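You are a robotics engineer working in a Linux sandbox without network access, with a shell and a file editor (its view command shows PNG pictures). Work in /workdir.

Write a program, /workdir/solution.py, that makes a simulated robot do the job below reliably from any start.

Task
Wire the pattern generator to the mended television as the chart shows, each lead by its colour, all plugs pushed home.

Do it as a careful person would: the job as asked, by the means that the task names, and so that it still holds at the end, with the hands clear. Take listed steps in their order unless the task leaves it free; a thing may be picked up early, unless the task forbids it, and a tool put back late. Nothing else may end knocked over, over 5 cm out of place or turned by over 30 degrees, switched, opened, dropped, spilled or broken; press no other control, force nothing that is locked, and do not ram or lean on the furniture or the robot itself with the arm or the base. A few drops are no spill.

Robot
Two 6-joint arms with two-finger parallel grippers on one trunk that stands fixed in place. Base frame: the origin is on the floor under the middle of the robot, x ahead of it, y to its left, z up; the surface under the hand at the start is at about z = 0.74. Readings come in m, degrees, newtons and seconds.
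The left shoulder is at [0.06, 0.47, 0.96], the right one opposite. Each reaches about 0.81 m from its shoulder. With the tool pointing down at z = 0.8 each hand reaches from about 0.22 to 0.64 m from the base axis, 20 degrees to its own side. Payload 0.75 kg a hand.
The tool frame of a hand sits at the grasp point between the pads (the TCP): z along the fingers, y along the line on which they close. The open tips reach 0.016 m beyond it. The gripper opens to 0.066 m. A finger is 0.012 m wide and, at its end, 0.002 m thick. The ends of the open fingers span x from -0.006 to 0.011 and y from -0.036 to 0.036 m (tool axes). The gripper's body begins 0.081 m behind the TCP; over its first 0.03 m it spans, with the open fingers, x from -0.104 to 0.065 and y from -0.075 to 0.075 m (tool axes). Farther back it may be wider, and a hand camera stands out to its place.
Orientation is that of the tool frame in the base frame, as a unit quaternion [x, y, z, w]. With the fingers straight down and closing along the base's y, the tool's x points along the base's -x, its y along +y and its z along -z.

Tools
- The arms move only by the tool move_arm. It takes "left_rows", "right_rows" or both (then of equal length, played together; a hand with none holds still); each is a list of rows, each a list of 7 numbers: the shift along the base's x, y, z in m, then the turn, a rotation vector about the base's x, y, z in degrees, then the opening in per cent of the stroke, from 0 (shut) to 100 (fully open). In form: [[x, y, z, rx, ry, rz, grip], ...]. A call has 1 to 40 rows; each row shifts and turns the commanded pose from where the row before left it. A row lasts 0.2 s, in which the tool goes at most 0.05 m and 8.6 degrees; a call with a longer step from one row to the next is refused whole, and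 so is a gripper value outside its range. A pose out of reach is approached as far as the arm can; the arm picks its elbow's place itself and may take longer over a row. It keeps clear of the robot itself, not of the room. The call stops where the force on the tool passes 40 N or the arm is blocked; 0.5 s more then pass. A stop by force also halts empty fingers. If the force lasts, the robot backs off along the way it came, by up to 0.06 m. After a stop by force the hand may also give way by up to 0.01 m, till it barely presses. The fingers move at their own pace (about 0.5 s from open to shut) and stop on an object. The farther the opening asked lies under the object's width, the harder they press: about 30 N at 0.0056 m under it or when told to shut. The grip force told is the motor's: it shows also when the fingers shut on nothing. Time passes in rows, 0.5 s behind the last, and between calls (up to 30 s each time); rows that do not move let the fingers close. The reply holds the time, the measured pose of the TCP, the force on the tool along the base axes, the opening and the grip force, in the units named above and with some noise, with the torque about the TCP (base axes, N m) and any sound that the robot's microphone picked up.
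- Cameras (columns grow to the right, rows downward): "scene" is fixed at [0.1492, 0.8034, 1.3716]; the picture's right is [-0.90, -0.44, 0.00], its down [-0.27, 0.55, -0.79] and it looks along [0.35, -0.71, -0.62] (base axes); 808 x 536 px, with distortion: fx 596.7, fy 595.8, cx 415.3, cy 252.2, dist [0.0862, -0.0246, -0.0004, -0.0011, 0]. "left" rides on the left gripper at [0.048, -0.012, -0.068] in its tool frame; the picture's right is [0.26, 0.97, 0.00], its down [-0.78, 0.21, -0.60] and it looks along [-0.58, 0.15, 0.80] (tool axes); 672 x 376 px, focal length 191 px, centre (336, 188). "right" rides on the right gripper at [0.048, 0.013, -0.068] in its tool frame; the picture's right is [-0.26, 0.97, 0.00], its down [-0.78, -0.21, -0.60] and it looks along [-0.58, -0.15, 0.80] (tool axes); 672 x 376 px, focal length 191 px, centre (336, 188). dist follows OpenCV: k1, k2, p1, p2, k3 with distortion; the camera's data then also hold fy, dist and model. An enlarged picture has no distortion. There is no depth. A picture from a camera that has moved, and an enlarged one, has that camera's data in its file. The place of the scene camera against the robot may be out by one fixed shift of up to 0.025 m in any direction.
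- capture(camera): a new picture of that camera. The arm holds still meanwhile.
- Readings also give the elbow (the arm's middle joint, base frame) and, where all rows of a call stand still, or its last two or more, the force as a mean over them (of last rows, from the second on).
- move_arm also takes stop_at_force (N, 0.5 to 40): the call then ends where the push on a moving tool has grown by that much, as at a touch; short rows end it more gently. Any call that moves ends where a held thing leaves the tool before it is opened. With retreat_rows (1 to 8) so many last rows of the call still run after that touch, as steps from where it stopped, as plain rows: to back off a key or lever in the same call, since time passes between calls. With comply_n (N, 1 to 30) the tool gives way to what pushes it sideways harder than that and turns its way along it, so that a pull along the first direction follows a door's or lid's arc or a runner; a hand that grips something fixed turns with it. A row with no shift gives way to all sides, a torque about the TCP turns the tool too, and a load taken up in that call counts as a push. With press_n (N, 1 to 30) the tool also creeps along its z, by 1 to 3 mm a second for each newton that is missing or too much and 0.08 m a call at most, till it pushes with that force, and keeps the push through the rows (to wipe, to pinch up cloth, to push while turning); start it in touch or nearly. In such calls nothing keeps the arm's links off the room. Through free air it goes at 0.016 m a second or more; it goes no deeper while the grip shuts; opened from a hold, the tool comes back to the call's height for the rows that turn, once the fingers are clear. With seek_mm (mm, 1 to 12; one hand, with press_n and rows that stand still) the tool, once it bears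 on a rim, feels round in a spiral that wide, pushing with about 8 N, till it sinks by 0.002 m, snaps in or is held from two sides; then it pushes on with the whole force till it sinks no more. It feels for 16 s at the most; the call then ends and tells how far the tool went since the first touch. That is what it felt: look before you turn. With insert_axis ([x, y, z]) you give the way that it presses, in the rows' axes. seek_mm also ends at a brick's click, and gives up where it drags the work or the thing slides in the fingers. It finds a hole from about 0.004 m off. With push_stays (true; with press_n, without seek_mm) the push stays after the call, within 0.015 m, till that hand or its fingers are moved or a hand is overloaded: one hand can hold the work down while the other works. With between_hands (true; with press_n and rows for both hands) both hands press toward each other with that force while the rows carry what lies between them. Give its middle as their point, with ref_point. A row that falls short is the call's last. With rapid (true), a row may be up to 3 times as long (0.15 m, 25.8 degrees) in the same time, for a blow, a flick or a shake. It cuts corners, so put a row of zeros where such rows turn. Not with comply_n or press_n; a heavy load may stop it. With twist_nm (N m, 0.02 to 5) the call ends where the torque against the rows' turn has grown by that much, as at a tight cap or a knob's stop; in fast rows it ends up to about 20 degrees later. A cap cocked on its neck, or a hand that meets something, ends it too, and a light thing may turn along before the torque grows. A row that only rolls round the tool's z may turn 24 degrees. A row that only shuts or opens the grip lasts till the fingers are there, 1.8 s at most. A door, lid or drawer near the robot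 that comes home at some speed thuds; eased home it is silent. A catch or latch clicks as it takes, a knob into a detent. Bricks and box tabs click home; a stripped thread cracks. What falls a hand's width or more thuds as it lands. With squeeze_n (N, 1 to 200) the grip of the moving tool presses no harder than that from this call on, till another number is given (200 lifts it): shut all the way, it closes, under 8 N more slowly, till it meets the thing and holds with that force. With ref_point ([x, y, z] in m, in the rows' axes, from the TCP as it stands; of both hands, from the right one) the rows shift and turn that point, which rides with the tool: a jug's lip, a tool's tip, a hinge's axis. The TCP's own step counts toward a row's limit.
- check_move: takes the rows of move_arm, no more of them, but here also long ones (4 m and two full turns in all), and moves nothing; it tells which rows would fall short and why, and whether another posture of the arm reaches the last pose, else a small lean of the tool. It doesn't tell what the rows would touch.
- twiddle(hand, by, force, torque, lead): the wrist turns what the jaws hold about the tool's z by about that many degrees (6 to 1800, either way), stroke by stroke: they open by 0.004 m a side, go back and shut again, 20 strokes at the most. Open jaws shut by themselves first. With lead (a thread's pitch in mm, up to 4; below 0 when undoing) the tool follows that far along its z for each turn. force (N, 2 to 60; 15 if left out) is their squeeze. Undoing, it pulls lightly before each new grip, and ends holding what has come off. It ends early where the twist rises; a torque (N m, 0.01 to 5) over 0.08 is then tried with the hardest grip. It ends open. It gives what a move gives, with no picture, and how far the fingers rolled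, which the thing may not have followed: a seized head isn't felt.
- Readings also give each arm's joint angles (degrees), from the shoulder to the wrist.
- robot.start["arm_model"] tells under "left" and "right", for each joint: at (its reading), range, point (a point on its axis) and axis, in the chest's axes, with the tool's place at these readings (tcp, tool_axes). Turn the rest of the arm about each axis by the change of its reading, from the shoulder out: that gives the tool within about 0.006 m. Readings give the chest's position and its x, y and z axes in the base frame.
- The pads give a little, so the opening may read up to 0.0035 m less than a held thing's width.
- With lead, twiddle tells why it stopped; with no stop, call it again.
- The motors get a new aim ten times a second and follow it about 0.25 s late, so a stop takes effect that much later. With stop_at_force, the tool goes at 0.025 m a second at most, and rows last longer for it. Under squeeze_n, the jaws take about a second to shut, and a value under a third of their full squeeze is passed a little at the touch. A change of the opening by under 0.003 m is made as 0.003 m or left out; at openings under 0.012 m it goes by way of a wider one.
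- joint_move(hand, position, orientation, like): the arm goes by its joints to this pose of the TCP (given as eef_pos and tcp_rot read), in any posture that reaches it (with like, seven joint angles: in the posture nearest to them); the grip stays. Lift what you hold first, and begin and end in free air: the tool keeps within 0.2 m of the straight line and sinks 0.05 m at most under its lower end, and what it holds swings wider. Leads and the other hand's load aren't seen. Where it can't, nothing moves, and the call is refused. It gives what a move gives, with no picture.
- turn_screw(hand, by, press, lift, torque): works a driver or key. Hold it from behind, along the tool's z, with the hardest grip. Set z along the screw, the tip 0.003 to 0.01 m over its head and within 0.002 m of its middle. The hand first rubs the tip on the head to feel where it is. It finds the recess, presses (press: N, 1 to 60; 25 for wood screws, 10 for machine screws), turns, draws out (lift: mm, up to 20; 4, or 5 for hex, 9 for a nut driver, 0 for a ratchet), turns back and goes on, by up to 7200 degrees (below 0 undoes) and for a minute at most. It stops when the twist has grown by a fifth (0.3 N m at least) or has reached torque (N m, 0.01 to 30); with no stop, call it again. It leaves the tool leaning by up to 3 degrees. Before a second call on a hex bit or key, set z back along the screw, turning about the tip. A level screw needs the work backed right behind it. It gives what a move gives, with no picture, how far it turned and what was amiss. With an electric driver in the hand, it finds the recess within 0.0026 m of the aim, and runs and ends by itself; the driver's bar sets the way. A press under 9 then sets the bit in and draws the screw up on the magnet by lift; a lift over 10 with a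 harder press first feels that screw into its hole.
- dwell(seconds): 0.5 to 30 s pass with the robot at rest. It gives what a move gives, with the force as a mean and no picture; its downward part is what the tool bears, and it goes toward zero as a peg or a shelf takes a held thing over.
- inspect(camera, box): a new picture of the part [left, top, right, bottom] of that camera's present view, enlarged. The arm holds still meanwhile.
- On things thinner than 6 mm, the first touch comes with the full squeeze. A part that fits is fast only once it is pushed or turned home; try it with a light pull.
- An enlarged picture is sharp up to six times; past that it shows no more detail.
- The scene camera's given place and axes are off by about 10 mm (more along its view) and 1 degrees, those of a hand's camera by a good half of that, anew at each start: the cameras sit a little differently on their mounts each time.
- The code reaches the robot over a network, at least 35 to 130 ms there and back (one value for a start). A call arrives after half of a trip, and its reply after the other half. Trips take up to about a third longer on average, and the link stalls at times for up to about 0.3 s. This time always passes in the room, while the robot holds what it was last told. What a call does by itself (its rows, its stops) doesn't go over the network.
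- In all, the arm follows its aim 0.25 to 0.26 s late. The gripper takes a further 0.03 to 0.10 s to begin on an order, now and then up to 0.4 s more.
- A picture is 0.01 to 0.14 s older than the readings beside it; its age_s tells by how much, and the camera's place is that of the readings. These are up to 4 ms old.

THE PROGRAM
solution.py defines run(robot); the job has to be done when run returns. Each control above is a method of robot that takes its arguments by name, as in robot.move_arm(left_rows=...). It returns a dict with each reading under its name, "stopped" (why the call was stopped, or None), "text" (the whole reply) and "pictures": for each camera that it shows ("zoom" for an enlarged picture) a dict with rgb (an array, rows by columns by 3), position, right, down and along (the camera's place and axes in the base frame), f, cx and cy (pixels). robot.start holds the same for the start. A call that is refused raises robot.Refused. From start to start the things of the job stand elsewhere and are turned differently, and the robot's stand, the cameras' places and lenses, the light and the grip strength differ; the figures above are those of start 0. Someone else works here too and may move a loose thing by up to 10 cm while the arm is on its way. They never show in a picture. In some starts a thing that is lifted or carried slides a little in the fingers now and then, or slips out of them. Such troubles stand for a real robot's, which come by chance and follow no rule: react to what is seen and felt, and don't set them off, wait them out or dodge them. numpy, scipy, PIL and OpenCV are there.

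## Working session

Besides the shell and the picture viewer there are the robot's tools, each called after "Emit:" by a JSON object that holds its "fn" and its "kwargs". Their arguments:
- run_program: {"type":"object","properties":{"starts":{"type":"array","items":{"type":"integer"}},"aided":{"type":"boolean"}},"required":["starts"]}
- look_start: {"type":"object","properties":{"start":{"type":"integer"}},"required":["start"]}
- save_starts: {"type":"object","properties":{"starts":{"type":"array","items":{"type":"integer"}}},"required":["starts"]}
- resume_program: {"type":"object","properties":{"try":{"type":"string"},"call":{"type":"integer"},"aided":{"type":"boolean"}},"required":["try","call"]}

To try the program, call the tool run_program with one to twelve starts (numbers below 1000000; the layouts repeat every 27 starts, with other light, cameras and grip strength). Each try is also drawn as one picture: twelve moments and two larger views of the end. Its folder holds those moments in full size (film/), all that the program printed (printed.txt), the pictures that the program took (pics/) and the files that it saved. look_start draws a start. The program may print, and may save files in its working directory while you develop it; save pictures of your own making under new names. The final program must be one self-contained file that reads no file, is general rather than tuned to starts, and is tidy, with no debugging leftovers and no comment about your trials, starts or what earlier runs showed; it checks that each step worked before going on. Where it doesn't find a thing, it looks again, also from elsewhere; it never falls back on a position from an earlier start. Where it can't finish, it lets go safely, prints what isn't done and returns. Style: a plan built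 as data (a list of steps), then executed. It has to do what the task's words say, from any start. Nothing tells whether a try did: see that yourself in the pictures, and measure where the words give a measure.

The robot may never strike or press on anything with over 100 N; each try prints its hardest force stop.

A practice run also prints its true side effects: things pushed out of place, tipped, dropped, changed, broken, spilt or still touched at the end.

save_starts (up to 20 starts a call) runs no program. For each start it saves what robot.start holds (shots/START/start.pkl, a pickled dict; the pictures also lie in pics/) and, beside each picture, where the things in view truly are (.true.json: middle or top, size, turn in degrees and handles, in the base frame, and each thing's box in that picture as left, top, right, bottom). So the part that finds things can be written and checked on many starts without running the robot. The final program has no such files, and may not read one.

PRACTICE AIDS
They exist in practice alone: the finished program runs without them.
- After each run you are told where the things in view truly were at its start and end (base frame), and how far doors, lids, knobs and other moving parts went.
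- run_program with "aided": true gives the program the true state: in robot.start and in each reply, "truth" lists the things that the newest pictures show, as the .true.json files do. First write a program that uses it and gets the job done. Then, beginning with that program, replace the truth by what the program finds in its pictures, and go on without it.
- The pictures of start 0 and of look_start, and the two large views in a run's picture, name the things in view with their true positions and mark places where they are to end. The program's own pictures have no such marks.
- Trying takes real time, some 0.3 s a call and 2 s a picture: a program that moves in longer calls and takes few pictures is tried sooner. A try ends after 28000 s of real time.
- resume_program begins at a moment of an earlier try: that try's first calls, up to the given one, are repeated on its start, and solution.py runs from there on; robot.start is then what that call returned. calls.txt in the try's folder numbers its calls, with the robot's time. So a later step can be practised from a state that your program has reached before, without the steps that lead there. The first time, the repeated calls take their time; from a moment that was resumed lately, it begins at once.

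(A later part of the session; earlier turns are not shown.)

```bash
cd /workdir/dev && cat v_bench.py v_plug.py
```

```text
# ---------------------------------------------------------------- the bench

CHART = (("yellow", "VIDEO", "VIDEO"), ("white", "LEFT", "LEFT"), ("red", "RIGHT", "RIGHT"),
         ("black", "RF OUT", "AERIAL"))
TABLE = 0.74
OUTSIDE = np.eye(4)
OFFSET_SPREAD = np.radians([1.0, 1.2, 1.2, 3, 3, 3])
ROBOT_BASE = (OUTSIDE, np.array([-0.5, -1, 0]), np.array([0.185, 1, 0.842]))
SEARCHES = {
    "far": ((190, 80), np.exp(np.arange(-0.3, 0.31, 0.075)),
            [(a, 0, b) for a in (-4, 0, 4) for b in range(-32, 33, 8)]),
    "near": ((44, 36), np.exp(np.arange(-0.15, 0.16, 0.05)), [(a, 0, b) for a in (-3, 0, 3) for b in (-6, 0, 6)])}
TABLE_TOP = (OUTSIDE, np.array([0, -2, 0]), np.array([2, 2, TABLE]))


class Device:
    """The generator or the television: its panel, and where that stands once it is seen."""

    def __init__(self, name, side):
        self.name, self.side, self.panel = name, side, PANELS[name]
        self.pose = None
        self.moves = 0

    def boxes(self):
        if self.pose is None:
            return []
        return [(self.pose, np.array(low) / 1000, np.array(high) / 1000) for low, high in self.panel.bulk]

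    def corners(self):
        half, top = self.panel.width / 2000, self.panel.top / 1000
        return np.array([(0, y, z) for y in (half, -half) for z in (0, top)])

    def marks(self):
        return np.vstack([self.corners()] + [self.panel.socket(n)[:3, 3] for n in self.panel.sockets])


class Socket:
    """A socket that the chart names, and the colour of the lead that belongs in it."""

    def __init__(self, device, name, colour):
        self.device, self.name, self.colour = device, name, colour
        self.depth = None
        self.snapped = self.home = False
        self.setbacks = 0

    def __str__(self):
        return f"the {self.colour} lead in {self.name} of the {self.device.name}"

    @property
    def filled(self):
        return self.depth is not None

    @property
    def pose(self):
        return self.device.pose @ self.device.panel.socket(self.name)

    def box(self):
        return self.pose, np.array([-0.05, -0.007, -0.008]), np.array([0, 0.007, 0.007])


def standing(x, y, heading):
    return frame(rot("z", heading), (x, y, TABLE))


def levelled(pose):
    """The panel stood upright on the table, with its sockets where the pose has them."""
    middle = apply(pose, (0, 0, SOCKET_HEIGHT / 1000))
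    return standing(middle[0], middle[1], heading_of(pose))


class Bench:
    """The two hands and the two devices: getting about, and knowing where things stand."""

    def __init__(self, robot):
        self.hands = {side: Hand(robot, side) for side in ("left", "right")}
        self.devices = {"generator": Device("generator", "left"),
                        "television": Device("television", "right")}
        self.sockets = [Socket(device, name, colour) for colour, *names in CHART
                        for device, name in zip(self.devices.values(), names)]
        self.sightings = []

    # -- getting about

    def other(self, hand):
        return self.hands["right" if hand.side == "left" else "left"]

    def boxes(self, but=None):
        return ([ROBOT_BASE] + [box for device in self.devices.values() for box in device.boxes()]
                + [socket.box() for socket in self.sockets if socket.filled and socket is not but])

    def room(self, hand, path, width, extra=()):
        """Least distance of the arm from everything but the table, along these angles."""
        balls = np.vstack([arm_balls(hand, q, width, extra) for q in path])
        other = self.other(hand)
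        theirs = arm_balls(other, other.q, other.width)
        apart = np.linalg.norm(balls[:, None, :3] - theirs[:, :3], axis=-1) - balls[:, 3:] - theirs[:, 3]
        return min(room_left(balls, self.boxes()), apart.min() - 0.02)

    def route(self, hand, goal, extra=(), margin=0.015):
        """A clear path of angles to the pose, or None."""
        end = hand.arm.solve(goal)
        if end is None:
            return None
        width, begin = max(hand.width, hand.opening), hand.pose

        def clear(path):
            balls = np.vstack([arm_balls(hand, q, width, extra) for q in path])
            return min(self.room(hand, path, width, extra), room_left(balls, [TABLE_TOP]) - 0.012)

        def raised(pose, height, pull):
            x, _, z = pose[:3, 3]
            return moved_by(pose, (pull * (0.37 - x), 0, max(0, TABLE + height - z)))

        need = min(margin, clear([hand.q]) - 0.002, clear([end]) - 0.002)
        stride = 0.02 if len(extra) else ROW_SHIFT
        best, most = None, min(need, 0.004) - 0.002
        for height, pull in [(0, 0)] + [(h, p) for h in (0.08, 0.12, 0.17, 0.26) for p in (0, 0.5, 1)]:
            out = hand.line(raised(begin, height, pull)) if height else [hand.q]
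            back = hand.line(raised(goal, height, pull), end) if height else []
            if out is None or back is None:
                continue
            back = back[::-1] + [end]
            path = (out if height else []) + hand.swing(out[-1], back[0], stride) + back[1:]
            left = clear(path)
            if left >= need:
                return path
            if left > most:
                best, most = path, left
        return best

    def go(self, hand, goal, extra=(), margin=0.015):
        path = self.route(hand, goal, extra, margin)
        if path is None:
            raise Trouble(f"no clear way for the {hand.side} hand")
        if not hand.follow(path):
            raise Trouble(f"the {hand.side} hand was stopped on its way")

    def can_stand(self, hand, pose, width, margin):
        q = hand.arm.solve(pose)
        return q is not None and self.room(hand, [q], width) >= margin

    def park(self, hand):
        goal = reaching((0.31, hand.sign * 0.5, TABLE + 0.2), hand.sign * 60, 10)
        if np.linalg.norm(hand.pose[:3, 3] - goal[:3, 3]) > 0.05:
            self.go(hand, goal)

    # -- the hand's camera

    def learn_mount(self, hand):
        """Find where the camera sits, from its view of the open fingers over the table."""
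        hand.opening = STROKE
        best = None
        for x, y, heading in ((0.33, 0.36, 90), (0.36, 0.44, 70), (0.31, 0.26, 100)):
            self.go(hand, reaching((x, hand.sign * y, TABLE + 0.14), hand.sign * heading, 10))
            tips = apply(hand.pose, [(0, y, TIP_Z) for y in (-STROKE / 2, STROKE / 2)])
            fit = fit_mount(hand.side, [hand.look(), hand.look(tips, 0.026)], hand.width)
            best = fit if best is None or fit[1] > best[1] else best
            if best[1] > 0.85:
                break
        dev_log("mount", hand.side, best)  #D
        if best[1] < 0.6:
            raise Trouble(f"the {hand.side} camera doesn't show its fingers clearly")
        hand.mount = best[0]

    # -- the devices

    def match(self, device, view, guess, spread):
        """The panel's pose in the camera's axes and the quality of the fit, searched round a guess."""
        if spread == "close":
            fits = [device.panel.refine(view, pose, 0.01, 0.22) for pose in device.panel.track(view, guess)]
        else:
            found = device.panel.search(view, guess, *SEARCHES[spread])
            fits = [device.panel.refine(view, pose, 0.05, 0.6) for score, pose in found[:2] if score > 0.25]
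        dev_log("match", device.name, spread, 0 if spread == "close" else found[0][0], [f[1] for f in fits])  #D
        return max(fits, key=lambda fit: fit[1], default=(guess, 0.0))

    def sight(self, hand, device, spread, guess=None):
        """Look at a panel. Gives the view and the panel's pose in its axes, or None."""
        guess = device.pose if guess is None else guess
        if spread == "far":
            view = hand.look()
            rough, quality = self.match(device, view, inv(hand.camera()) @ guess, spread)
            if quality < 0.45:
                return None
            guess, spread = hand.camera() @ rough, "near"
        view = hand.look(apply(guess, device.corners()), 0.03 if spread == "near" else 0.01)
        seen, quality = self.match(device, view, inv(hand.camera()) @ guess, spread)
        upright = (hand.camera() @ seen)[2, 2] > np.cos(np.radians(12))
        return (view, seen) if quality > 0.64 and upright else None

    def find(self, hand, device):
        """Search for a device from several places."""
        ahead = standing(0.5, 0.08 if device.side == "left" else -0.21, 0)
        guess = ahead if device.pose is None else device.pose
        for x, aside, height in ((0.34, 0, 0.22), (0.32, 0.09, 0.24), (0.32, -0.09, 0.24), (0.29, 0, 0.2)):
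            y = hand.sign * max(0.0, hand.sign * (guess[1, 3] + aside))
            post = reaching((x, y, TABLE + height), 0, 48)
            if not self.can_stand(hand, post, hand.width, 0.02):
                continue
            self.go(hand, post)
            sighted = self.sight(hand, device, "far", moved_by(guess, (0, aside, 0)))
            if sighted:
                device.pose = levelled(hand.camera() @ sighted[1])
                device.moves += 1
                return sighted
        raise Trouble(f"the {device.name} is not to be seen")

    def record(self, hand, device, sighted):
        view, seen = sighted
        marks = device.marks()
        marks = marks[view.inside(view.project(apply(seen, marks)))]
        self.sightings.append((hand, view.motors, (device, device.moves), marks, apply(seen, marks), seen))
        return self.adjust()

    def adjust(self):
        """Fit the joints' offsets and the devices' places to all sightings; gives the miss."""
        hands = list(self.hands.values())
        places = {key: levelled(hand.arm.pose(motors + hand.offsets) @ hand.mount @ seen)
                  for hand, motors, key, _, _, seen in self.sightings}

        def unpack(x):
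            poses = {key: nudge(pose, np.r_[dx, dy, 0, 0, 0, spin])
                     for (key, pose), (dx, dy, spin) in zip(places.items(), x[12:].reshape(-1, 3))}
            return dict(zip(hands, x[:12].reshape(2, 6))), poses

        def misses(x):
            offsets, poses = unpack(x)
            parts = []
            for hand, motors, key, marks, points, _ in self.sightings:
                camera = hand.arm.pose(motors + offsets[hand]) @ hand.mount
                expected = apply(inv(camera) @ poses[key], marks)
                parts.append((unit(expected) - unit(points)).ravel() / 0.004)
            return np.concatenate(parts)

        start = np.r_[hands[0].offsets, hands[1].offsets, np.zeros(3 * len(places))]
        fit = least_squares(lambda x: np.r_[misses(x), x[:12] / np.tile(OFFSET_SPREAD, 2)], start, loss="soft_l1",
                            x_scale=0.01, max_nfev=15)
        offsets, poses = unpack(fit.x)
        for hand in hands:
            hand.offsets = offsets[hand]
        for (device, moves), pose in poses.items():
            if moves == device.moves:
                device.pose = pose
        miss = 0.004 * np.sqrt(np.mean(misses(fit.x) ** 2))
        dev_log("adjust", np.degrees(fit.x[:12]), miss, {k[0].name: p for k, p in poses.items()})  #D
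        return miss

    def telling(self, hand, device, q):
        """What a view of the panel in this posture tells of the offsets and the two devices."""
        pose, _, J = hand.arm.spread(q)
        eye = (pose @ hand.mount)[:3, 3]
        column = 6 + 3 * list(self.devices).index(device.name)
        rows = []
        for mark in apply(device.pose, device.corners()):
            shift = np.zeros((3, 12))
            shift[:, :6] = J[:3] + np.cross(J[3:].T, mark - pose[:3, 3]).T
            shift[:, column:column + 3] = -np.c_[np.eye(3)[:, :2], np.cross([0, 0, 1], mark - device.pose[:3, 3])]
            ray = mark - eye
            rows.append((shift - np.outer(unit(ray), unit(ray) @ shift)) / np.linalg.norm(ray) / 0.004)
        rows = np.vstack(rows)
        return rows.T @ rows

    def viewpoints(self, hand):
        """Postures, far apart, in which the hand's camera has a whole panel in view."""
        chance, found = np.random.default_rng(1), []
        visible = past_fingers(hand.mount, hand.opening)
        known = [device for device in self.devices.values() if device.pose is not None]
        for k in range(2500):
            device = known[k % len(known)]
            x, y, z, heading, tilt, roll = chance.uniform([-0.24, -0.2, 0.07, -60, 15, -25],
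                                                          [-0.06, 0.2, 0.26, 100, 55, 25])
            post = device.pose @ reaching((x, y, z), hand.sign * heading, tilt, roll)
            marks = apply(inv(post @ hand.mount) @ device.pose, device.marks())
            facing = -apply(inv(device.pose) @ post, hand.mount[:3, 3])[0] / np.linalg.norm(marks, axis=1).mean()
            if facing < 0.42 or not (hand.lens.inside(hand.lens.project(marks), 14) & visible(marks)).all():
                continue
            q = hand.arm.solve(post)
            if q is not None and q[4] > 0.45 and self.room(hand, [q], hand.opening) > 0.025:
                found.append((device, post, self.telling(hand, device, q)))
        return found

    def learn_arm(self, hand, wanted=7):
        """Find how far the joints' readings are out, by viewing the panels in many postures."""
        known = np.diag(1 / np.r_[OFFSET_SPREAD, [0.1] * 6] ** 2)
        hand.opening = 0.04
        posts, count = self.viewpoints(hand), 0
        for _ in range(min(2 * wanted, len(posts))):
            gains = [np.linalg.slogdet(known + told)[1] for _, _, told in posts]
            device, post, told = posts.pop(int(np.argmax(gains)))
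            path = self.route(hand, post, margin=0.025)
            if path is None or not hand.follow(path):
                continue
            sighted = self.sight(hand, device, "near") or self.sight(hand, device, "far")
            if sighted:
                off = np.linalg.norm((hand.camera() @ sighted[1] - device.pose)[:2, 3])
                device.moves += off > (0.05 if count < 2 else 0.02)
                self.record(hand, device, sighted)
                known, count = known + told, count + 1
            if count == wanted:
                break
        if count < 3:
            raise Trouble(f"the {hand.side} camera got too few views of the panels")
# ---------------------------------------------------------------- plugs

class Shape:
    """A plug, turned about its x axis, which points the way it goes in. The origin is its tip.

    Each part is given as (distance of its rear end from the tip, radius), in mm.
    """

    def __init__(self, pin, collar, body, chamfer, relief):
        self.parts = np.array([pin, collar, body, chamfer, *relief]) / 1000
        self.pin, self.radius, self.length = self.parts[0, 0], self.parts[2, 1], self.parts[-1, 0]
        self.middle = (self.parts[1, 0] + self.parts[2, 0]) / 2
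        (p, rp), (c, rc), (b, rb), (e, re), (a, ra), (z, rz) = self.parts
        sides = [((rp + 0.0005, rp), (p - 0.002, rp), 10), ((p + 0.0005, rc), (c - 0.001, rc), 4),
                 ((c + 0.0005, rb), (b - 0.0005, rb), 22), ((b + 0.0002, rb), (e, re), 4),
                 ((a + 0.001, ra), (z - 0.0005, rz), 8)]
        self.sides = joined([segment(*side) for side in sides])

    def outline(self, T):
        """Points and tangents of the outline that a camera sees, of the plug at T in its axes."""
        eye = inv(T)[:3, 3]
        away = np.linalg.norm(eye[1:])
        ahead, up = np.array([1.0, 0, 0]), unit(eye * [0, 1, 1])
        side = np.cross(up, ahead)
        (back, radius), slope = self.sides[0].T, -self.sides[1][:, 1] / self.sides[1][:, 0]
        lean = np.clip((radius + slope * (eye[0] + back)) / away, -0.9, 0.9)[:, None]
        parts = []
        for s in (-1, 1):
            spoke = up * lean + s * side * np.sqrt(1 - lean ** 2)
            parts.append((radius[:, None] * spoke - back[:, None] * ahead, unit(ahead + slope[:, None] * spoke)))
        (p, rp), (c, rc), (_, rb) = self.parts[:3]
        for back, radius, count in ((c, rb if eye[0] < -c else rc, 12), (p, rc, 8), (*self.parts[-1], 4)):
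            angle = np.linspace(-1.1, 1.1, count)[:, None]
            spoke = up * np.cos(angle) + side * np.sin(angle)
            parts.append((radius * spoke - back * ahead, np.cross(spoke, ahead)))
        angle, nose = np.linspace(-1, 1, 7)[:, None], unit(np.cross(side, eye))
        nose *= np.sign(nose[0])
        parts.append((rp * (nose * np.cos(angle) + side * np.sin(angle) - ahead),
                      side * np.cos(angle) - nose * np.sin(angle)))
        points, tangents = joined(parts)
        return apply(T, points), tangents @ T[:3, :3].T

    def placed(self, guess, change):
        """The guess shifted (three numbers) and turned about y and z at the body's middle."""
        centre = frame(origin=(-self.middle, 0, 0))
        return nudge(guess @ centre, np.r_[change[:3], 0, change[3:]]) @ inv(centre)

    def fit(self, view, guess, spread, tries, face=None):
        """The plug's pose in the camera's axes, and the share of its outline that is met.

        The outline is first laid over the picture at each of the tries, changes of the guess.
        What lies behind the face of a panel isn't looked for.
        """
        def visible(points):
            return view.visible(points) & (True if face is None else apply(inv(face), points)[:, 0] < -0.0003)

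        per_mm = 0.001 * view.f / np.linalg.norm(apply(guess, (-self.middle, 0, 0)))
        points, tangents = self.outline(guess)
        own = apply(inv(guess), points), tangents @ guess[:3, :3]
        poses = np.array([self.placed(guess, change) for change in tries])
        points = np.einsum("kab,nb->kna", poses[:, :3, :3], own[0]) + poses[:, None, :3, 3]
        tangents = np.einsum("kab,nb->kna", poses[:, :3, :3], own[1])
        pixels, normals = outline_in(view, points, tangents)
        strength = view.edge_strength(pixels, normals, blur=round(max(1.0, 0.45 * per_mm), 1))
        score = (strength * view.sample(view.free(), pixels)).mean(1)
        reaches = np.maximum(np.array([1.2, 0.9, 0.6, 0.5, 0.4, 0.3]) * per_mm, 2)
        fits = []
        for rank, k in enumerate(np.argsort(-score)[:6]):
            x, met = fit_outline([view], lambda x: self.outline(self.placed(guess, x)), tries[k],
                                 lambda x: x / spread, reaches[rank % 2 * 2:], visible)
            fits.append((self.placed(guess, x), np.nansum(met) / max(np.isfinite(met).sum(), 0.5 * met.size)))
        return max(fits, key=lambda fit: fit[1])

    def centre(self, pose):
        return apply(pose, (-self.middle, 0, 0))

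    def lying(self, pose):
        """The plug laid level, with its body's middle where the pose has it."""
        return frame(rot("z", heading_of(pose)), self.centre(pose)) @ frame(origin=(self.middle, 0, 0))

    def reversed(self, pose):
        return pose @ frame(rot("z", 180), (-2 * self.middle, 0, 0))

    def balls(self, pose):
        """Balls that cover the plug at this pose."""
        backs = np.linspace(0.004, self.length - 0.004, 6)
        radii = np.where(backs < self.pin - 0.004, 0.004, self.radius)
        return np.c_[apply(pose, np.outer(backs, [-1, 0, 0])), radii]


PHONO = Shape((14, 1.55), (20, 5.25), (44.3, 6.25), (48, 4.1), [(48, 3.7), (56, 2.9)])
COAX = Shape((9.5, 2.5), (15.7, 5.95), (40.5, 7.0), (44, 5.25), [(44, 3.85), (52.9, 2.9)])
SHAPES = {"yellow": PHONO, "white": PHONO, "red": PHONO, "black": COAX}


def ramp(value, low, high):
    return np.clip((value - low) / (high - low), 0, 1)


class TableMap:
    """A view laid flat on the table, a pixel to the millimetre, and sorted by the leads' colours."""

    def __init__(self, view, camera, middle, half, boxes):
        self.corner = np.array([middle[0] - half[0], middle[1] - half[1]])
        shape = (round(2000 * half[1]), round(2000 * half[0]))
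        plane = np.array([[0.001, 0, self.corner[0]], [0, 0.001, self.corner[1]],
                          [0, 0, TABLE + 0.006], [0, 0, 1]])
        distance = np.linalg.norm(camera[:3, 3] - [middle[0], middle[1], TABLE])
        smooth = cv2.GaussianBlur(view.image, (0, 0), max(0.3, 0.0005 * view.f / distance))
        image, self.seen = view.flat((inv(camera) @ plane)[:3], shape, smooth)
        self.seen *= self._unhidden(camera[:3, 3], boxes, shape)
        self.image = image  #D
        red, green, blue = cv2.split(np.log(image + 6))
        warm, leafy, light = red - blue, green - (red + blue) / 2, (red + green + blue) / 3
        usable = self.seen > 0
        cool = np.percentile(warm[usable], 30) if usable.any() else 0.0
        cloth = usable & (np.abs(warm - cool) < 0.11)
        warm, leafy = warm - cool, leafy - (np.median(leafy[cloth]) if cloth.any() else 0.0)
        plain = 1 - ramp(warm, 0.6, 0.9)
        ground_red, ground = self._ground(red, cloth), self._ground(light, cloth)
        headroom = np.clip((np.log(261) - ground_red) / 0.5, 0.3, 1)
        self.colours = {
            "yellow": ramp(warm, 0.5, 0.9) * ramp(leafy, 0.1, 0.25),
            "red": ramp(warm, 0.45, 0.8) * ramp(-leafy, 0.12, 0.28),
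            "white": plain * ramp((red - ground_red) / headroom, 0.16, 0.36) * ramp(warm, 0.0, 0.12),
            "black": plain * ramp(ground - light, 0.25, 0.52) * ramp(warm, -0.12, 0.05)}
        self.covered = ramp(cv2.GaussianBlur(warm, (0, 0), 0.6), 0.1, 0.18)

    def _unhidden(self, eye, boxes, shape):
        clear = np.ones(shape, np.uint8)
        for pose, low, high in boxes:
            corners = apply(pose, grid_of(*zip(low, high)))
            corners[:, 2] = np.clip(corners[:, 2], TABLE, eye[2] - 0.02)
            shadow = eye + (corners - eye) * ((TABLE + 0.006 - eye[2]) / (corners[:, 2:] - eye[2]))
            cv2.fillConvexPoly(clear, cv2.convexHull(self.pixels(shadow).astype(np.int32)), 0)
        return clear

    @staticmethod
    def _ground(channel, cloth):
        """The bare table's level round each pixel."""
        small, weight = channel[::4, ::4], cloth[::4, ::4].astype(np.float32) + 1e-4
        kept = weight
        for _ in range(3):
            level = cv2.GaussianBlur(small * kept, (0, 0), 3.5) / cv2.GaussianBlur(kept, (0, 0), 3.5)
            kept = weight / (1 + ((small - level) / 0.1) ** 4) + 1e-6
        return cv2.resize(level, channel.shape[::-1])

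    def pixels(self, points):
        return (points[..., :2] - self.corner) * 1000

    def _without(self, pose, front, rear, half):
        mask = np.ones(self.seen.shape, np.uint8)
        corners = self.pixels(apply(pose, grid_of([front, rear], [-half, half], [0])))
        return cv2.fillConvexPoly(mask, cv2.convexHull(np.round(8 * corners).astype(np.int32)), 0, shift=3)

    def clutter(self, colour, pose, shadows=False):
        """A map of the leads and plugs without this plug; with shadows it errs on the safe side."""
        shape = SHAPES[colour]
        beside = (self._without(pose, 0.002 - shape.pin, -0.047, shape.radius + 0.0018)
                  * self._without(pose, 0.003, -shape.length - 0.004, 0.005))
        covered = np.maximum(self.covered, self.colours["black"] * shadows)
        return cv2.GaussianBlur(covered * beside * self.seen, (0, 0), 0.6)

    def plugs(self, colour):
        """Likely plugs of this colour, as (score, pose), best first."""
        paint, shape = self.colours[colour] * self.seen, SHAPES[colour]
        core = cv2.GaussianBlur(paint, (0, 0), 3)
        rows, cols = np.nonzero(((core > 0.62) & (cv2.blur(paint, (37, 37)) < 0.6))[::2, ::2])
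        keep = np.argsort(-core[2 * rows, 2 * cols])[:1200]
        spots = 2.0 * np.c_[cols[keep], rows[keep]]
        if not len(spots):
            return []
        sharp, wide = cv2.GaussianBlur(paint, (0, 0), 0.8), cv2.dilate(paint, np.ones((7, 7)))
        doubt = np.maximum(sharp, 0.3 * (1 - self.seen))
        headings = np.radians(np.arange(0, 360, 10))
        axes = np.array([[[np.cos(a), np.sin(a)], [-np.sin(a), np.cos(a)]] for a in headings])
        score = 0
        for image, weight, along, across in (
                (sharp, 0.8, (-11, -6, 0, 6, 11), (-4, 0, 4)), (doubt, -0.8, (-10, 0, 10), (-11, -9, 9, 11)),
                (doubt, -0.3, (-24, -20, 22, 27), (-7, 7)), (sharp, 0.1, (-22, -18), (0,)),
                (wide, 0.2, (-42, -37, -32), (0,)), (wide, -0.2, (38, 43), (0,)),
                (sharp, -0.1 * (colour != "white"), (15, 17), (-2, 2))):
            probes = spots[:, None, None] + grid_of(along, across) @ axes
            score = score + weight * View.sample(image, probes).mean(-1)
        found = []
        while score.max() > 0.45 and len(found) < 4:
            spot, way = np.unravel_index(score.argmax(), score.shape)
            centre = frame(rot("z", np.degrees(headings[way])),
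                           np.r_[self.corner + spots[spot] / 1000, TABLE + shape.radius])
            found.append((score.max(), centre @ frame(origin=(shape.middle, 0, 0))))
            score[np.linalg.norm(spots - spots[spot], axis=1) < 24] = 0
        return found
```

```bash
cd /workdir/dev && head -c 29000 v_job.py
```

```text
# ---------------------------------------------------------------- holds

CABLE = 0.0044
HOVER = 0.07
UP = np.array([0, 0, 1.0])


class Hold:
    """A way to take a lying plug: the fingers' frame in the plug's axes, with the tips this high."""

    def __init__(self, shape, tilt, roll, back, raised=0.0, heading=0):
        at_axis = reaching((-back, 0, 0), heading, tilt, roll)
        tips = grid_of([-TIP_HALF, TIP_HALF], np.array([-1, 1]) * (shape.radius + TIP_THICK), [0])
        bite = (shape.radius - raised + (tips @ at_axis[2, :3]).min()) / -at_axis[2, 2]
        self.frame = at_axis @ frame(origin=(0, 0, bite - TIP_Z))
        self.back, self.raised, self.roll, self.bite = back, raised, roll, bite
        self.up = rot("z", heading) @ rot("x", roll) @ UP
        self.firm = is_firm(shape, inv(self.frame), 0.0029)
        if self.firm:
            self.cost = abs(tilt - 30) / 15 + abs(roll) / 8 + 150 * abs(back - shape.middle - 0.002)
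        else:
            self.cost = 10 + 1500 * max(0, 0.0045 - bite) + abs(roll) / 20 + heading / 360

    def over(self, plug, height):
        return plug @ frame(origin=height * self.up) @ self.frame


def squared(held):
    """The held plug's frame, turned about its own axis to stand square to the fingers."""
    ahead = held[:3, 0]
    up = unit(np.cross(ahead, [0, -np.sign(ahead[0]), 0]))
    return frame(np.stack([ahead, np.cross(up, ahead), up], 1), held[:3, 3])


def is_firm(shape, held, least_bite=0.0014):
    """Whether a plug that lies so in the fingers can be pushed into a socket."""
    ahead, tip = held[:3, 0], held[:3, 3]
    if ahead[0] < 0.5:
        return False
    back = tip[0] / ahead[0]
    bite = TIP_Z - (tip - back * ahead)[2]
    return bool(19 < np.degrees(np.arcsin(ahead[2])) < 42 and abs(ahead[1]) < 0.12 and bite > least_bite
                and abs(back - shape.middle - 0.001) < 0.009)


def holds_for(shape, raised):
    """All holds that are worth a thought, with the fingertips this far over the plug's underside."""
    backs = shape.middle + np.array([0.002, -0.003, 0.006])
    holds = [Hold(shape, tilt, roll, back, raised)
             for tilt in (30, 25, 35, 21) for roll in (0, 5, -5, 10, -10) for back in backs]
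    holds += [Hold(shape, tilt, roll, back, raised, heading)
              for tilt in (0, 10, 20) for roll in (0, 8, -8, 16, -16, 24, -24, 32, -32)
              for back in shape.middle + np.array([0, -0.007, 0.007]) for heading in (0, 180)]
    return [hold for hold in holds if hold.bite > 0.0009]


class Plug:
    """A plug that lies on the table, and the maps of what was last seen round it."""

    def __init__(self, colour, pose):
        self.colour, self.shape, self.pose = colour, SHAPES[colour], pose
        self.maps = []

    @property
    def centre(self):
        return self.shape.centre(self.pose)

    def opening_for(self, hold):
        """The widest opening at which the fingers come down on no other lead, or None."""
        radius, widest = self.shape.radius, 0.0045 if abs(hold.roll) < 12 else 0.0033
        if not self.maps or self.centre[2] - radius + hold.raised > TABLE + CABLE - 0.0012:
            return 2 * (radius + widest)
        table, clutter = self.maps[0]
        for spare in (widest, 0.0026):
            across = radius + np.arange(0.0025, spare + 0.0028, 0.001)
            points = grid_of(np.arange(-0.007, 0.0071, 0.002) - hold.back, np.r_[across, -across], [0])
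            if View.sample(clutter, table.pixels(apply(self.pose, points))).max() < 0.5:
                return 2 * (radius + spare)
        return None


# ---------------------------------------------------------------- finding plugs

SURVEY = ((0.31, 0.30, 0.19, 0, 24), (0.33, 0.05, 0.19, 0, 24), (0.37, 0.27, 0.19, 0, 25),
          (0.35, 0.10, 0.17, 90, 25), (0.27, 0.14, 0.19, 0, 22), (0.35, 0.30, 0.17, 90, 25),
          (0.39, 0.0, 0.13, 0, 28), (0.39, 0.16, 0.13, 0, 28))


class Lookout(Bench):
    """Keeps track of the plugs that lie on the table."""

    def __init__(self, robot):
        super().__init__(robot)
        self.loose = []

    def use(self, hand):
        self.park(self.other(hand))
        return hand

    def lacking(self, colour):
        return (sum(socket.colour == colour and not socket.filled for socket in self.sockets)
                - sum(plug.colour == colour for plug in self.loose))

    def table_map(self, hand, view, middle, half):
        return TableMap(view, hand.camera(view), middle, half, self.boxes())

    def fit_lying(self, hand, view, shape, guess, either_way=False):
        """A lying plug's pose, found round the guess, and the quality of the fit."""
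        camera = hand.camera(view)
        tries = grid_of(np.arange(-6, 6.1, 2) / 1000, np.arange(-3, 3.1, 1) / 1000, [-0.003, 0, 0.004], [0],
                        np.radians([-8, -4, 0, 4, 8]))
        spread = np.array([0.01, 0.01, 0.005, 0.05, 0.2])
        seen, quality = max((shape.fit(view, inv(camera) @ pose, spread, tries)
                             for pose in [guess, shape.reversed(guess)][:1 + either_way]), key=lambda fit: fit[1])
        dev_log("plugfit", "black" if shape is COAX else "red", seen, quality)  #D
        return shape.lying(camera @ seen), quality

    def confirm(self, hand, colour, guess):
        """Look closely at what seems to be a plug. Gives it, or None."""
        shape = SHAPES[colour]
        view = hand.look(shape.centre(guess)[None], 0.042)
        table = self.table_map(hand, view, shape.centre(guess), (0.08, 0.08))
        near = [pose for _, pose in table.plugs(colour)
                if np.linalg.norm(shape.centre(pose) - shape.centre(guess)) < 0.02]
        pose, quality = self.fit_lying(hand, view, shape, (near or [guess])[0], either_way=True)
        if quality < 0.66 or abs(shape.centre(pose)[2] - TABLE - 0.008) > 0.016:
            return None
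        plug = Plug(colour, pose)
        plug.maps = [(table, table.clutter(colour, pose))]
        dev_log("clutter", colour, table.image, plug.maps[0][1])  #D
        return plug

    def survey(self, colours=tuple(SHAPES), near=(0.35, 0.3)):
        """Look over the table from one place after another till all loose plugs are known."""
        posts = [(rank // 2, hand,
                  reaching((x, y if hand.sign > 0 else -0.15 - y, TABLE + z), hand.sign * heading, tilt))
                 for rank, (x, y, z, heading, tilt) in enumerate(SURVEY) for hand in self.hands.values()]
        refuted = []
        for _, hand, post in sorted(posts, key=lambda p: (p[0], np.linalg.norm(p[2][:2, 3] - near))):
            if not any(self.lacking(colour) > 0 for colour in colours):
                return
            self.use(hand).opening = STROKE
            path = self.route(hand, post) if self.can_stand(hand, post, STROKE, 0.012) else None
            if path is None or not hand.follow(path):
                continue
            table = self.table_map(hand, hand.look(), (0.39, post[1, 3]), (0.21, 0.3))
            dev_log("map", table.image, table.seen, table.corner)  #D
            for colour in colours:
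                for score, pose in table.plugs(colour):
                    centre = SHAPES[colour].centre(pose)
                    known = [plug.centre for plug in self.loose if plug.colour == colour]
                    known += [spot for name, spot, best in refuted if name == colour and score < best + 0.05]
                    if (score < 0.68 or self.lacking(colour) <= 0
                            or any(np.linalg.norm(centre - spot) < 0.03 for spot in known)):
                        continue
                    plug = self.confirm(hand, colour, pose)
                    dev_log("survey", colour, score, centre, plug is not None)  #D
                    if plug:
                        self.loose.append(Plug(colour, plug.pose))
                    else:
                        refuted.append((colour, centre, score))

    def look_again(self, hand, plug):
        """Find the plug anew from above, where it is now. True if it is there."""
        twins = [other.centre for other in self.loose if other.colour == plug.colour and other is not plug]
        table = self.table_map(hand, hand.look(), plug.centre, (0.16, 0.16))
        for score, pose in table.plugs(plug.colour)[:3]:
            centre = plug.shape.centre(pose)
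            if score > 0.55 and all(np.linalg.norm(centre - twin) > np.linalg.norm(centre - plug.centre)
                                    for twin in twins):
                found = self.confirm(hand, plug.colour, pose)
                if found:
                    break
        else:
            found = self.confirm(hand, plug.colour, plug.pose)
        if found:
            plug.pose = found.pose
            plug.maps = found.maps + [(table, table.clutter(plug.colour, plug.pose, shadows=True))]
        return bool(found)

    def plug_for(self, socket):
        """Of a lead's loose ends, the one on the side of the socket's device."""
        ends = [plug for plug in self.loose if plug.colour == socket.colour]
        return max(ends, key=lambda plug: plug.centre[1] * self.hands[socket.device.side].sign, default=None)


# ---------------------------------------------------------------- taking and laying down

class Handler(Lookout):
    """Takes plugs off the table and lays them down again."""

    def __init__(self, robot):
        super().__init__(robot)
        self.holds = {shape: sorted(holds_for(shape, 0) + holds_for(shape, CABLE), key=lambda hold: hold.cost)
                      for shape in (PHONO, COAX)}

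    def clearance(self, hand, poses, width, boxes, start=None):
        """Least room of the arm at these poses, which follow each other, or -1 if out of reach."""
        balls = hand_balls(width)
        least = np.inf
        for pose in poses:
            placed = np.c_[apply(pose, balls[:, :3]), balls[:, 3]]
            least = min(least, room_left(placed, boxes), room_left(placed[:len(BODY_BALLS)], [TABLE_TOP]))
            if least < 0:
                return least
        for pose in poses:
            start = hand.arm.solve(pose, start)
            if start is None:
                return -1
            least = min(least, room_left(arm_balls(hand, start, width)[-4:], boxes))
        return least

    def seating(self, hand, socket, held):
        """The turn about the socket's axis at which this hand can plug in, or None."""
        shape, boxes = SHAPES[socket.colour], self.boxes(socket)
        for spin in (0, 8, -8, 16, -16, 24, -24, 32, -32):
            poses = [socket.pose @ frame(rot("x", spin), shift) @ inv(held)
                     for shift in ((shape.pin + 0.002, 0, 0), (-0.03, 0, 0.006), (-0.07, 0, 0.07))]
            if self.clearance(hand, poses, 0.026, boxes) > 0.005 and hand.arm.solve(poses[0])[2] > np.radians(32):
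                return spin
        return None

    def choose_hold(self, plug, socket, boxes=None):
        """The best (cost, hand, hold, opening) for taking the plug, or None."""
        boxes = self.boxes() if boxes is None else boxes
        best, seats = None, {}
        for hold in self.holds[plug.shape]:
            if best and hold.cost >= best[0]:
                break
            opening = plug.opening_for(hold)
            if opening is None:
                continue
            for hand in self.hands.values():
                cost = hold.cost + 0.6 * (hand.side != socket.device.side) + 150 * (2 * plug.shape.radius + 0.009 - opening)
                if best and cost >= best[0]:
                    continue
                room = self.clearance(hand, [hold.over(plug.pose, h) for h in (0, 0.025, 0.05, HOVER)], opening, boxes)
                if room < 0.005:
                    continue
                if hold.firm:
                    key = hand, round(hold.frame[2, 0] ** 2 + hold.frame[1, 0] ** 2, 2)
                    if key not in seats:
                        seats[key] = self.seating(hand, socket, squared(inv(hold.frame)))
                    cost += 15 if seats[key] is None else abs(seats[key]) / 30
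                cost += 150 * max(0, 0.014 - room)
                if best is None or cost < best[0]:
                    best = cost, hand, hold, opening
        return best

    def in_hand(self, hand, shape, guess, face=None):
        """Where the plug lies in the fingers, or None where it isn't there."""
        if hand.width < 0.002:
            return None
        view = hand.look(apply(hand.pose @ guess, [(0, 0, 0), (-shape.length, 0, 0)]), 0.009)
        spread = np.array([0.01, 0.002, 0.005, 0.3, 0.1])
        narrow = grid_of(np.arange(-4, 4.1, 2) / 1000, [-0.001, 0, 0.001], [-0.002, 0, 0.002],
                         np.radians([-5, 0, 5]), np.radians([-3, 0, 3]))
        wide = grid_of(np.arange(-16, 16.1, 2) / 1000, [0], [-0.004, 0, 0.004], np.radians(np.arange(-40, 41, 8)),
                       np.radians([-5, 0, 5]))
        best = None
        for tries in (narrow, wide):
            fit = shape.fit(view, inv(hand.mount) @ guess, spread, tries, face)
            best = fit if best is None or fit[1] > best[1] else best
            if best[1] > 0.78:
                break
        dev_log("plugfit", "black" if shape is COAX else "red", *best)  #D
        return squared(hand.mount @ best[0]) if best[1] > 0.58 else None

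    def get_over(self, plug, socket):
        """Bring a hand over the plug and see it from there. Gives the hand, hold and opening."""
        hand, hovering = None, False
        plug.maps = []
        for _ in range(5):
            choice = self.choose_hold(plug, socket)
            if choice is None and plug.maps:
                choice = self.choose_hold(Plug(plug.colour, plug.pose), socket)
            if choice is None:
                raise Trouble("no way to take its plug")
            _, hand, hold, opening = choice
            goal = hold.over(plug.pose, HOVER)
            way = gap(hand.pose, goal)
            if hovering and np.linalg.norm(way[:3]) < 0.03 and np.linalg.norm(way[3:]) < 0.7:
                return hand, hold, opening
            self.use(hand).opening = 0.05
            self.go(hand, goal, margin=0.01)
            hovering = self.look_again(hand, plug)
            if not hovering:
                self.loose = [other for other in self.loose if other.colour != plug.colour]
                raise Trouble("its plug is no longer where it was seen")
        raise Trouble("its plug doesn't lie still")

    def lower(self, hand, plug, hold, opening):
        """Bring the open fingers down on both sides of the plug. Gives the way they came."""
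        hand.opening = opening
        hand.slide(hold.over(plug.pose, HOVER - 0.015))
        hand.slide(hold.over(plug.pose, 0.026), 0.015)
        pose, quality = self.fit_lying(hand, hand.look(plug.centre[None], 0.04), plug.shape, plug.pose)
        if quality < 0.6:
            raise Trouble("its plug has gone from under the hand")
        plug.pose, down = pose, -pose[:3, :3] @ hold.up
        tips, spare = np.array([0, 0, TIP_Z]), opening / 2 - plug.shape.radius

        def off():
            return apply(hand.pose, tips) - apply(hold.over(pose, 0), tips)

        def sink(height, gain=0.4):
            if not hand.creep(hold.over(pose, height), tips, down, gain):
                raise Trouble("the hand met something on its way down")

        for height, gain in ((0.02, 1), (0.016, 0.6), (0.012, 0.5), (0.011, 0.5), (0.0105, 0.5)):
            sink(height, gain)
            if height < 0.015 and abs(off() @ hand.pose[:3, 1]) < 0.35 * spare:
                break
        lowest = -0.002 if hold.raised == 0 and plug.centre[2] < TABLE + plug.shape.radius + 0.002 else 0.0
        sink(0.006)
        hand.strain = np.zeros(6)
        for _ in range(6):
            height = -off() @ down
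            if height < lowest + 0.0006 or hand.held_back(tips, down) > 0.0016:
                break
            sink(max(lowest, height - (0.003 if height > 0.004 else 0.0018)))
        dev_log("down", -off() @ down, gap(hold.over(pose, 0), hand.pose), hand.force)  #D
        if -off() @ down > hold.bite + 0.002:
            raise Trouble("the fingers don't get down beside its plug")
        return down

    def take(self, hand, plug, hold, opening):
        """Take the plug and lift it. Gives its pose in the fingers."""
        try:
            down = self.lower(hand, plug, hold, opening)
            hand.grip(0)
            width = hand.width  #D
            hand.slide(moved_by(hand.pose, -0.012 * down), 0.006)
            hand.slide(moved_by(hand.pose, -0.035 * down), 0.012)
            held = self.in_hand(hand, plug.shape, inv(hold.frame))
            dev_log("taken", width, hand.width, held)  #D
            if held is None:
                hand.slide(hold.over(plug.pose, 0.004), 0.01)
                raise Trouble("its plug didn't come with the fingers")
            return held
        except Trouble:
            hand.grip(opening)
            hand.slide(hold.over(plug.pose, HOVER), 0.015)
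            raise

    def free_spot(self, plug, socket, hand, hold):
        """A place near the plug's own, clear of the other leads, where it can be taken firmly."""
        crowded = self.boxes() + [other.box() for other in self.sockets if other is not socket]
        shape, spots = plug.shape, []
        body = grid_of(np.arange(-shape.length, 0.001, 0.003), np.arange(-0.024, 0.0241, 0.002), [0])
        weight = np.where(np.abs(body[:, 0] + shape.middle) < 0.014, 1, 0.3) * ramp(-abs(body[:, 1]), -0.028, -0.014)
        for along, across in grid_of(np.arange(-0.07, 0.011, 0.01), np.arange(-0.13, 0.131, 0.005)):
            pose = plug.pose @ frame(origin=(along, across, 0))
            pose[2, 3] = TABLE + shape.radius
            mess, seen = np.max([[View.sample(layer, table.pixels(apply(pose, body))) for layer in (clutter, table.seen)]
                                 for table, clutter in plug.maps], 0)
            mess *= weight
            if shape.centre(pose)[0] > 0.27:
                spots.append((np.hypot(0.7 * along, across) + 0.1 * mess.max() + 0.4 * mess.mean()
                              + 0.06 * (1 - seen.mean()), pose))
        straight = Hold(shape, 30, 0, shape.middle + 0.002)
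        for _, pose in sorted(spots, key=lambda spot: spot[0]):
            later = [straight.over(pose, height) for height in (0, 0.04)]
            if (self.clearance(hand, [hold.over(pose, height) for height in (0, 0.025, 0.05)], 0.024, self.boxes()) > 0.006
                    and any(self.clearance(taker, later, 0.024, crowded) > 0.018 for taker in self.hands.values())):
                return pose
        return plug.pose

    def lay_down(self, hand, plug, hold, held, spot):
        shape = plug.shape
        goal = hold.over(spot, 0)
        balls = shape.balls(goal @ held)
        goal = moved_by(goal, UP * max(0, TABLE - (balls[:, 2] - balls[:, 3]).min() - 0.001))
        up = spot[:3, :3] @ hold.up
        self.go(hand, moved_by(goal, 0.045 * up), shape.balls(held), margin=0.008)
        for height in (0.02, 0.007, 0.002):
            hand.slide(moved_by(goal, height * up), 0.008)
        hand.grip(2 * shape.radius + 0.008)
        plug.pose = shape.lying(hand.pose @ held)
        plug.pose[2, 3] = TABLE + shape.radius
        hand.slide(moved_by(hand.pose, 0.055 * up), 0.012)


# ---------------------------------------------------------------- plugging in

def tip_at(socket, hand, held):
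    """The held plug's tip in the socket's axes."""
    return apply(inv(socket.pose) @ hand.pose, held[:3, 3])


def snapped(hand):
    return "snap" in hand.heard or "click" in hand.heard


class Job(Handler):
    """Plugs the leads in and makes sure of them."""

    def see_device(self, hand, device, spread):
        """Set the device's place to what this hand sees now. Gives the panel in the camera's axes."""
        sighted = self.sight(hand, device, spread)
        if sighted:
            device.pose = hand.camera() @ sighted[1]
            if spread != "close":
                device.pose = levelled(device.pose)
        return sighted and sighted[1]

    def face(self, hand, socket, extra=(), aside=0.0):
        """Bring the hand before the socket and see the panel. Gives it in the camera's axes."""
        device = socket.device
        for _ in range(3):
            before = device.pose = levelled(device.pose)
            inward = aside - 0.3 * device.panel.socket(socket.name)[1, 3]
            posts = [socket.pose @ reaching((-0.095, inward, 0.06), 0, tilt) for tilt in (46, 41, 36, 30, 24)]
            post = next((post for post in posts if self.can_stand(hand, post, hand.width, 0.005)), posts[-1])
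            self.go(hand, post, extra, margin=0.01)
            panel = self.see_device(hand, device, "near")
            panel = self.see_device(hand, device, "far") if panel is None else panel
            if panel is None:
                self.find(hand, device)
            elif np.linalg.norm(gap(before, device.pose)[:3]) < 0.025:
                return panel
        raise Trouble(f"the {device.name}'s panel isn't to be made out")

    def measure(self, hand, socket, held, strict=True):
        """Look at the panel and the held plug. Gives the plug's pose in the fingers."""
        panel = self.see_device(hand, socket.device, "close")
        if panel is None and strict:
            raise Trouble("the socket isn't to be made out")
        held = self.in_hand(hand, SHAPES[socket.colour], held, panel)
        if held is None:
            raise Trouble("its plug has slipped in the fingers")
        dev_log("measure", inv(socket.pose) @ hand.pose @ held, held)  #D
        return held

    def enter(self, hand, socket, held, spin):
        """Lead the held plug's pin into the socket. Gives its pose in the fingers; sets the depth."""
        shape = SHAPES[socket.colour]

        def goal(depth, up=0.0):
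            return socket.pose @ frame(rot("x", spin), (depth, 0, up)) @ inv(held)

        def depth():
            return tip_at(socket, hand, held)[0]

        def advance(step, gain=0.4):
            if not hand.creep(goal(depth() + step), held[:3, 3], socket.pose[:3, 0], gain):
                raise Trouble("the hand was stopped before the socket")
            dev_log("advance", step, tip_at(socket, hand, held), hand.force @ socket.pose[:3, :3])  #D

        def lean(forces, until, feeling=0.0):
            for force in hand.push(goal(0), held[:3, 3], socket.pose[:3, 0], forces, feeling):
                dev_log("push", force, tip_at(socket, hand, held), hand.heard, np.round(hand.force @ socket.pose[:3, :3]), np.degrees(gap(goal(0), hand.pose)[3:]).round(1))  #D
                if snapped(hand) or depth() > until or np.linalg.norm(tip_at(socket, hand, held)[1:]) > 0.003:
                    break

        self.face(hand, socket, shape.balls(held))
        hand.slide(goal(-0.04, 0.02), 0.015)
        for _ in range(4):
            hand.slide(goal(-0.026, 0.002), 0.01)
            held = self.measure(hand, socket, held, strict=False)
            if not is_firm(shape, held):
                break
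            advance(max(0.003, -0.018 - depth()), 1)
            for _ in range(3):
                advance(np.clip(-0.007 - depth(), 0.002, 0.004))
            held = self.measure(hand, socket, held)
            hand.strain, hand.heard = np.zeros(6), ""
            for _ in range(8):
                if depth() > 0.002 or hand.held_back(held[:3, 3], socket.pose[:3, 0]) > 0.0025 and depth() > -0.001:
                    break
                advance(0.0028 if depth() < -0.0005 else 0.002)
            if -0.001 < depth() < 0.003:
                lean((3, 4, 5), 0.003, feeling=2.0)
            if depth() > 0.003:
                lean((6, 9, 12), shape.pin + 0.001)
            hand.relax()
            if not snapped(hand):
                held = self.measure(hand, socket, held)
            if snapped(hand) or depth() > 0.003 and np.linalg.norm(tip_at(socket, hand, held)[1:]) < 0.003:
                socket.depth, socket.snapped = min(depth(), shape.pin), snapped(hand)
                break
            self.draw_back(hand, socket, held)
        return held

    def draw_back(self, hand, socket, held):
        """Take the held plug straight away from the panel."""
        axes = socket.pose[:3, :3]
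        depth = tip_at(socket, hand, held)[0]
        if depth > -0.03:
            hand.slide(moved_by(hand.pose, axes @ [min(-0.004, -0.008 - depth), 0, 0]), 0.005)
            hand.slide(moved_by(hand.pose, axes @ [-0.034 - tip_at(socket, hand, held)[0], 0, 0.006]), 0.01)

    def let_go(self, hand, socket):
        hand.grip(0.025)
        hand.slide(moved_by(hand.pose, hand.pose[:3, :3] @ [0, 0, -0.028]), 0.008)

    def check(self, hand, socket):
        """See whether a plug is in the socket, and how far."""
        shape, collar = SHAPES[socket.colour], SHAPES[socket.colour].parts[1, 0]
        tries = grid_of(np.arange(-12, 1.1, 1) / 1000, [-0.001, 0, 0.001], [-0.002, 0, 0.001],
                        np.radians([-5, 0]), [0])
        self.use(hand).opening = 0.025
        socket.home = False
        for aside in (0, 0.04 * hand.sign, -0.03 * hand.sign):
            panel = self.face(hand, socket, aside=aside)
            mouth = panel @ socket.device.panel.socket(socket.name)
            view = hand.look(apply(hand.camera() @ mouth, [(0, 0, 0), (-shape.length, 0, 0)]), 0.012)
            seen, quality = shape.fit(view, mouth @ frame(origin=(shape.pin, 0, 0)),
                                      np.array([0.01, 0.002, 0.002, 0.1, 0.1]), tries, panel)
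            dev_log("plugfit", "black" if shape is COAX else "red", seen, quality)  #D
            eye, point = inv(mouth)[:3, 3], apply(inv(mouth) @ seen, (-collar, 0, 0))
            on_axis = eye + (point - eye) * eye[2] / (eye[2] - point[2])
            dev_log("say", "check", round(quality, 2), (1000 * (on_axis + [collar, 0, 0])).round(1), (1000 * point[2]).round(1), socket.snapped)  #D
            if quality > 0.6 and abs(point[2]) < 0.005 and abs(on_axis[1]) < 0.003:
                socket.depth = on_axis[0] + collar
                socket.snapped &= socket.depth > shape.pin - 0.0015
                socket.home = socket.snapped
                return
        socket.depth, socket.snapped = None, False

    def press_home(self, hand, socket):
        """Take the plug that sticks in the socket behind its shoulder, and push till it snaps home."""
        shape, axis = SHAPES[socket.colour], socket.pose[:3, 0]
        held = inv(reaching((0.0005 - shape.length, 0, 0), 0, 30) @ frame(origin=(0, 0, 0.0065 - TIP_Z)))
        spin = self.seating(hand, socket, held)
        if spin is None:
            raise Trouble("the hand has no room to push its plug home")
        point = apply(held, (-shape.length, 0, 0))

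        def goal(up=0.0):
            return socket.pose @ frame(rot("x", spin), (socket.depth, 0, 0)) @ frame(origin=(0, 0, up)) @ inv(held)

        hand.opening = 0.024
        hand.slide(moved_by(goal(0.026), -0.004 * axis), 0.015)
        self.see_device(hand, socket.device, "close")
        for up, gain in ((0.016, 1), (0.007, 0.6), (0.002, 0.5), (0, 0.5)):
            hand.creep(goal(up), point, -socket.pose[:3, 2], gain)
        hand.grip(0)
        dev_log("say", "regrip", hand.width, (1000 * apply(inv(goal()) @ hand.pose, point) - 1000 * point).round(1))  #D
        hand.strain, hand.heard = np.zeros(6), ""
        force = 0
        if hand.width > 0.002:
            for force in hand.push(hand.pose, point, axis, (7, 12, 16, 19, 22, 25, 28)):
                dev_log("push", force, tip_at(socket, hand, held), hand.heard, np.round(hand.force @ socket.pose[:3, :3]), np.degrees(gap(goal(), hand.pose)[3:]).round(1), hand.width)  #D
                if snapped(hand) or tip_at(socket, hand, held)[0] > shape.pin + 0.009:
                    break
            hand.relax()
        socket.snapped = snapped(hand) or force > 24 and socket.depth > shape.pin - 0.001
        self.let_go(hand, socket)

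    def fetch(self, socket, aside):
        """Take the socket's plug off the table. It ends in the socket, or in a better place."""
        if self.lacking(socket.colour) > 0:
            self.survey([socket.colour], socket.pose[:2, 3])
        plug = self.plug_for(socket)
        if plug is None:
            raise Trouble("its plug isn't to be found")
        hand, hold, opening = self.get_over(plug, socket)
        dev_log("hold", str(socket), hand.side, hold.__dict__, opening, aside)  #D
        print(socket.colour[0] + socket.device.name[0] + hand.side[0], round(hold.cost, 1), end=" ")  #D
        held = self.take(hand, plug, hold, opening)
        try:
            if not aside and hand.width < 2 * plug.shape.radius and is_firm(plug.shape, held):
                spin = self.seating(hand, socket, held)
                held = held if spin is None else self.enter(hand, socket, held, spin)
        finally:
```

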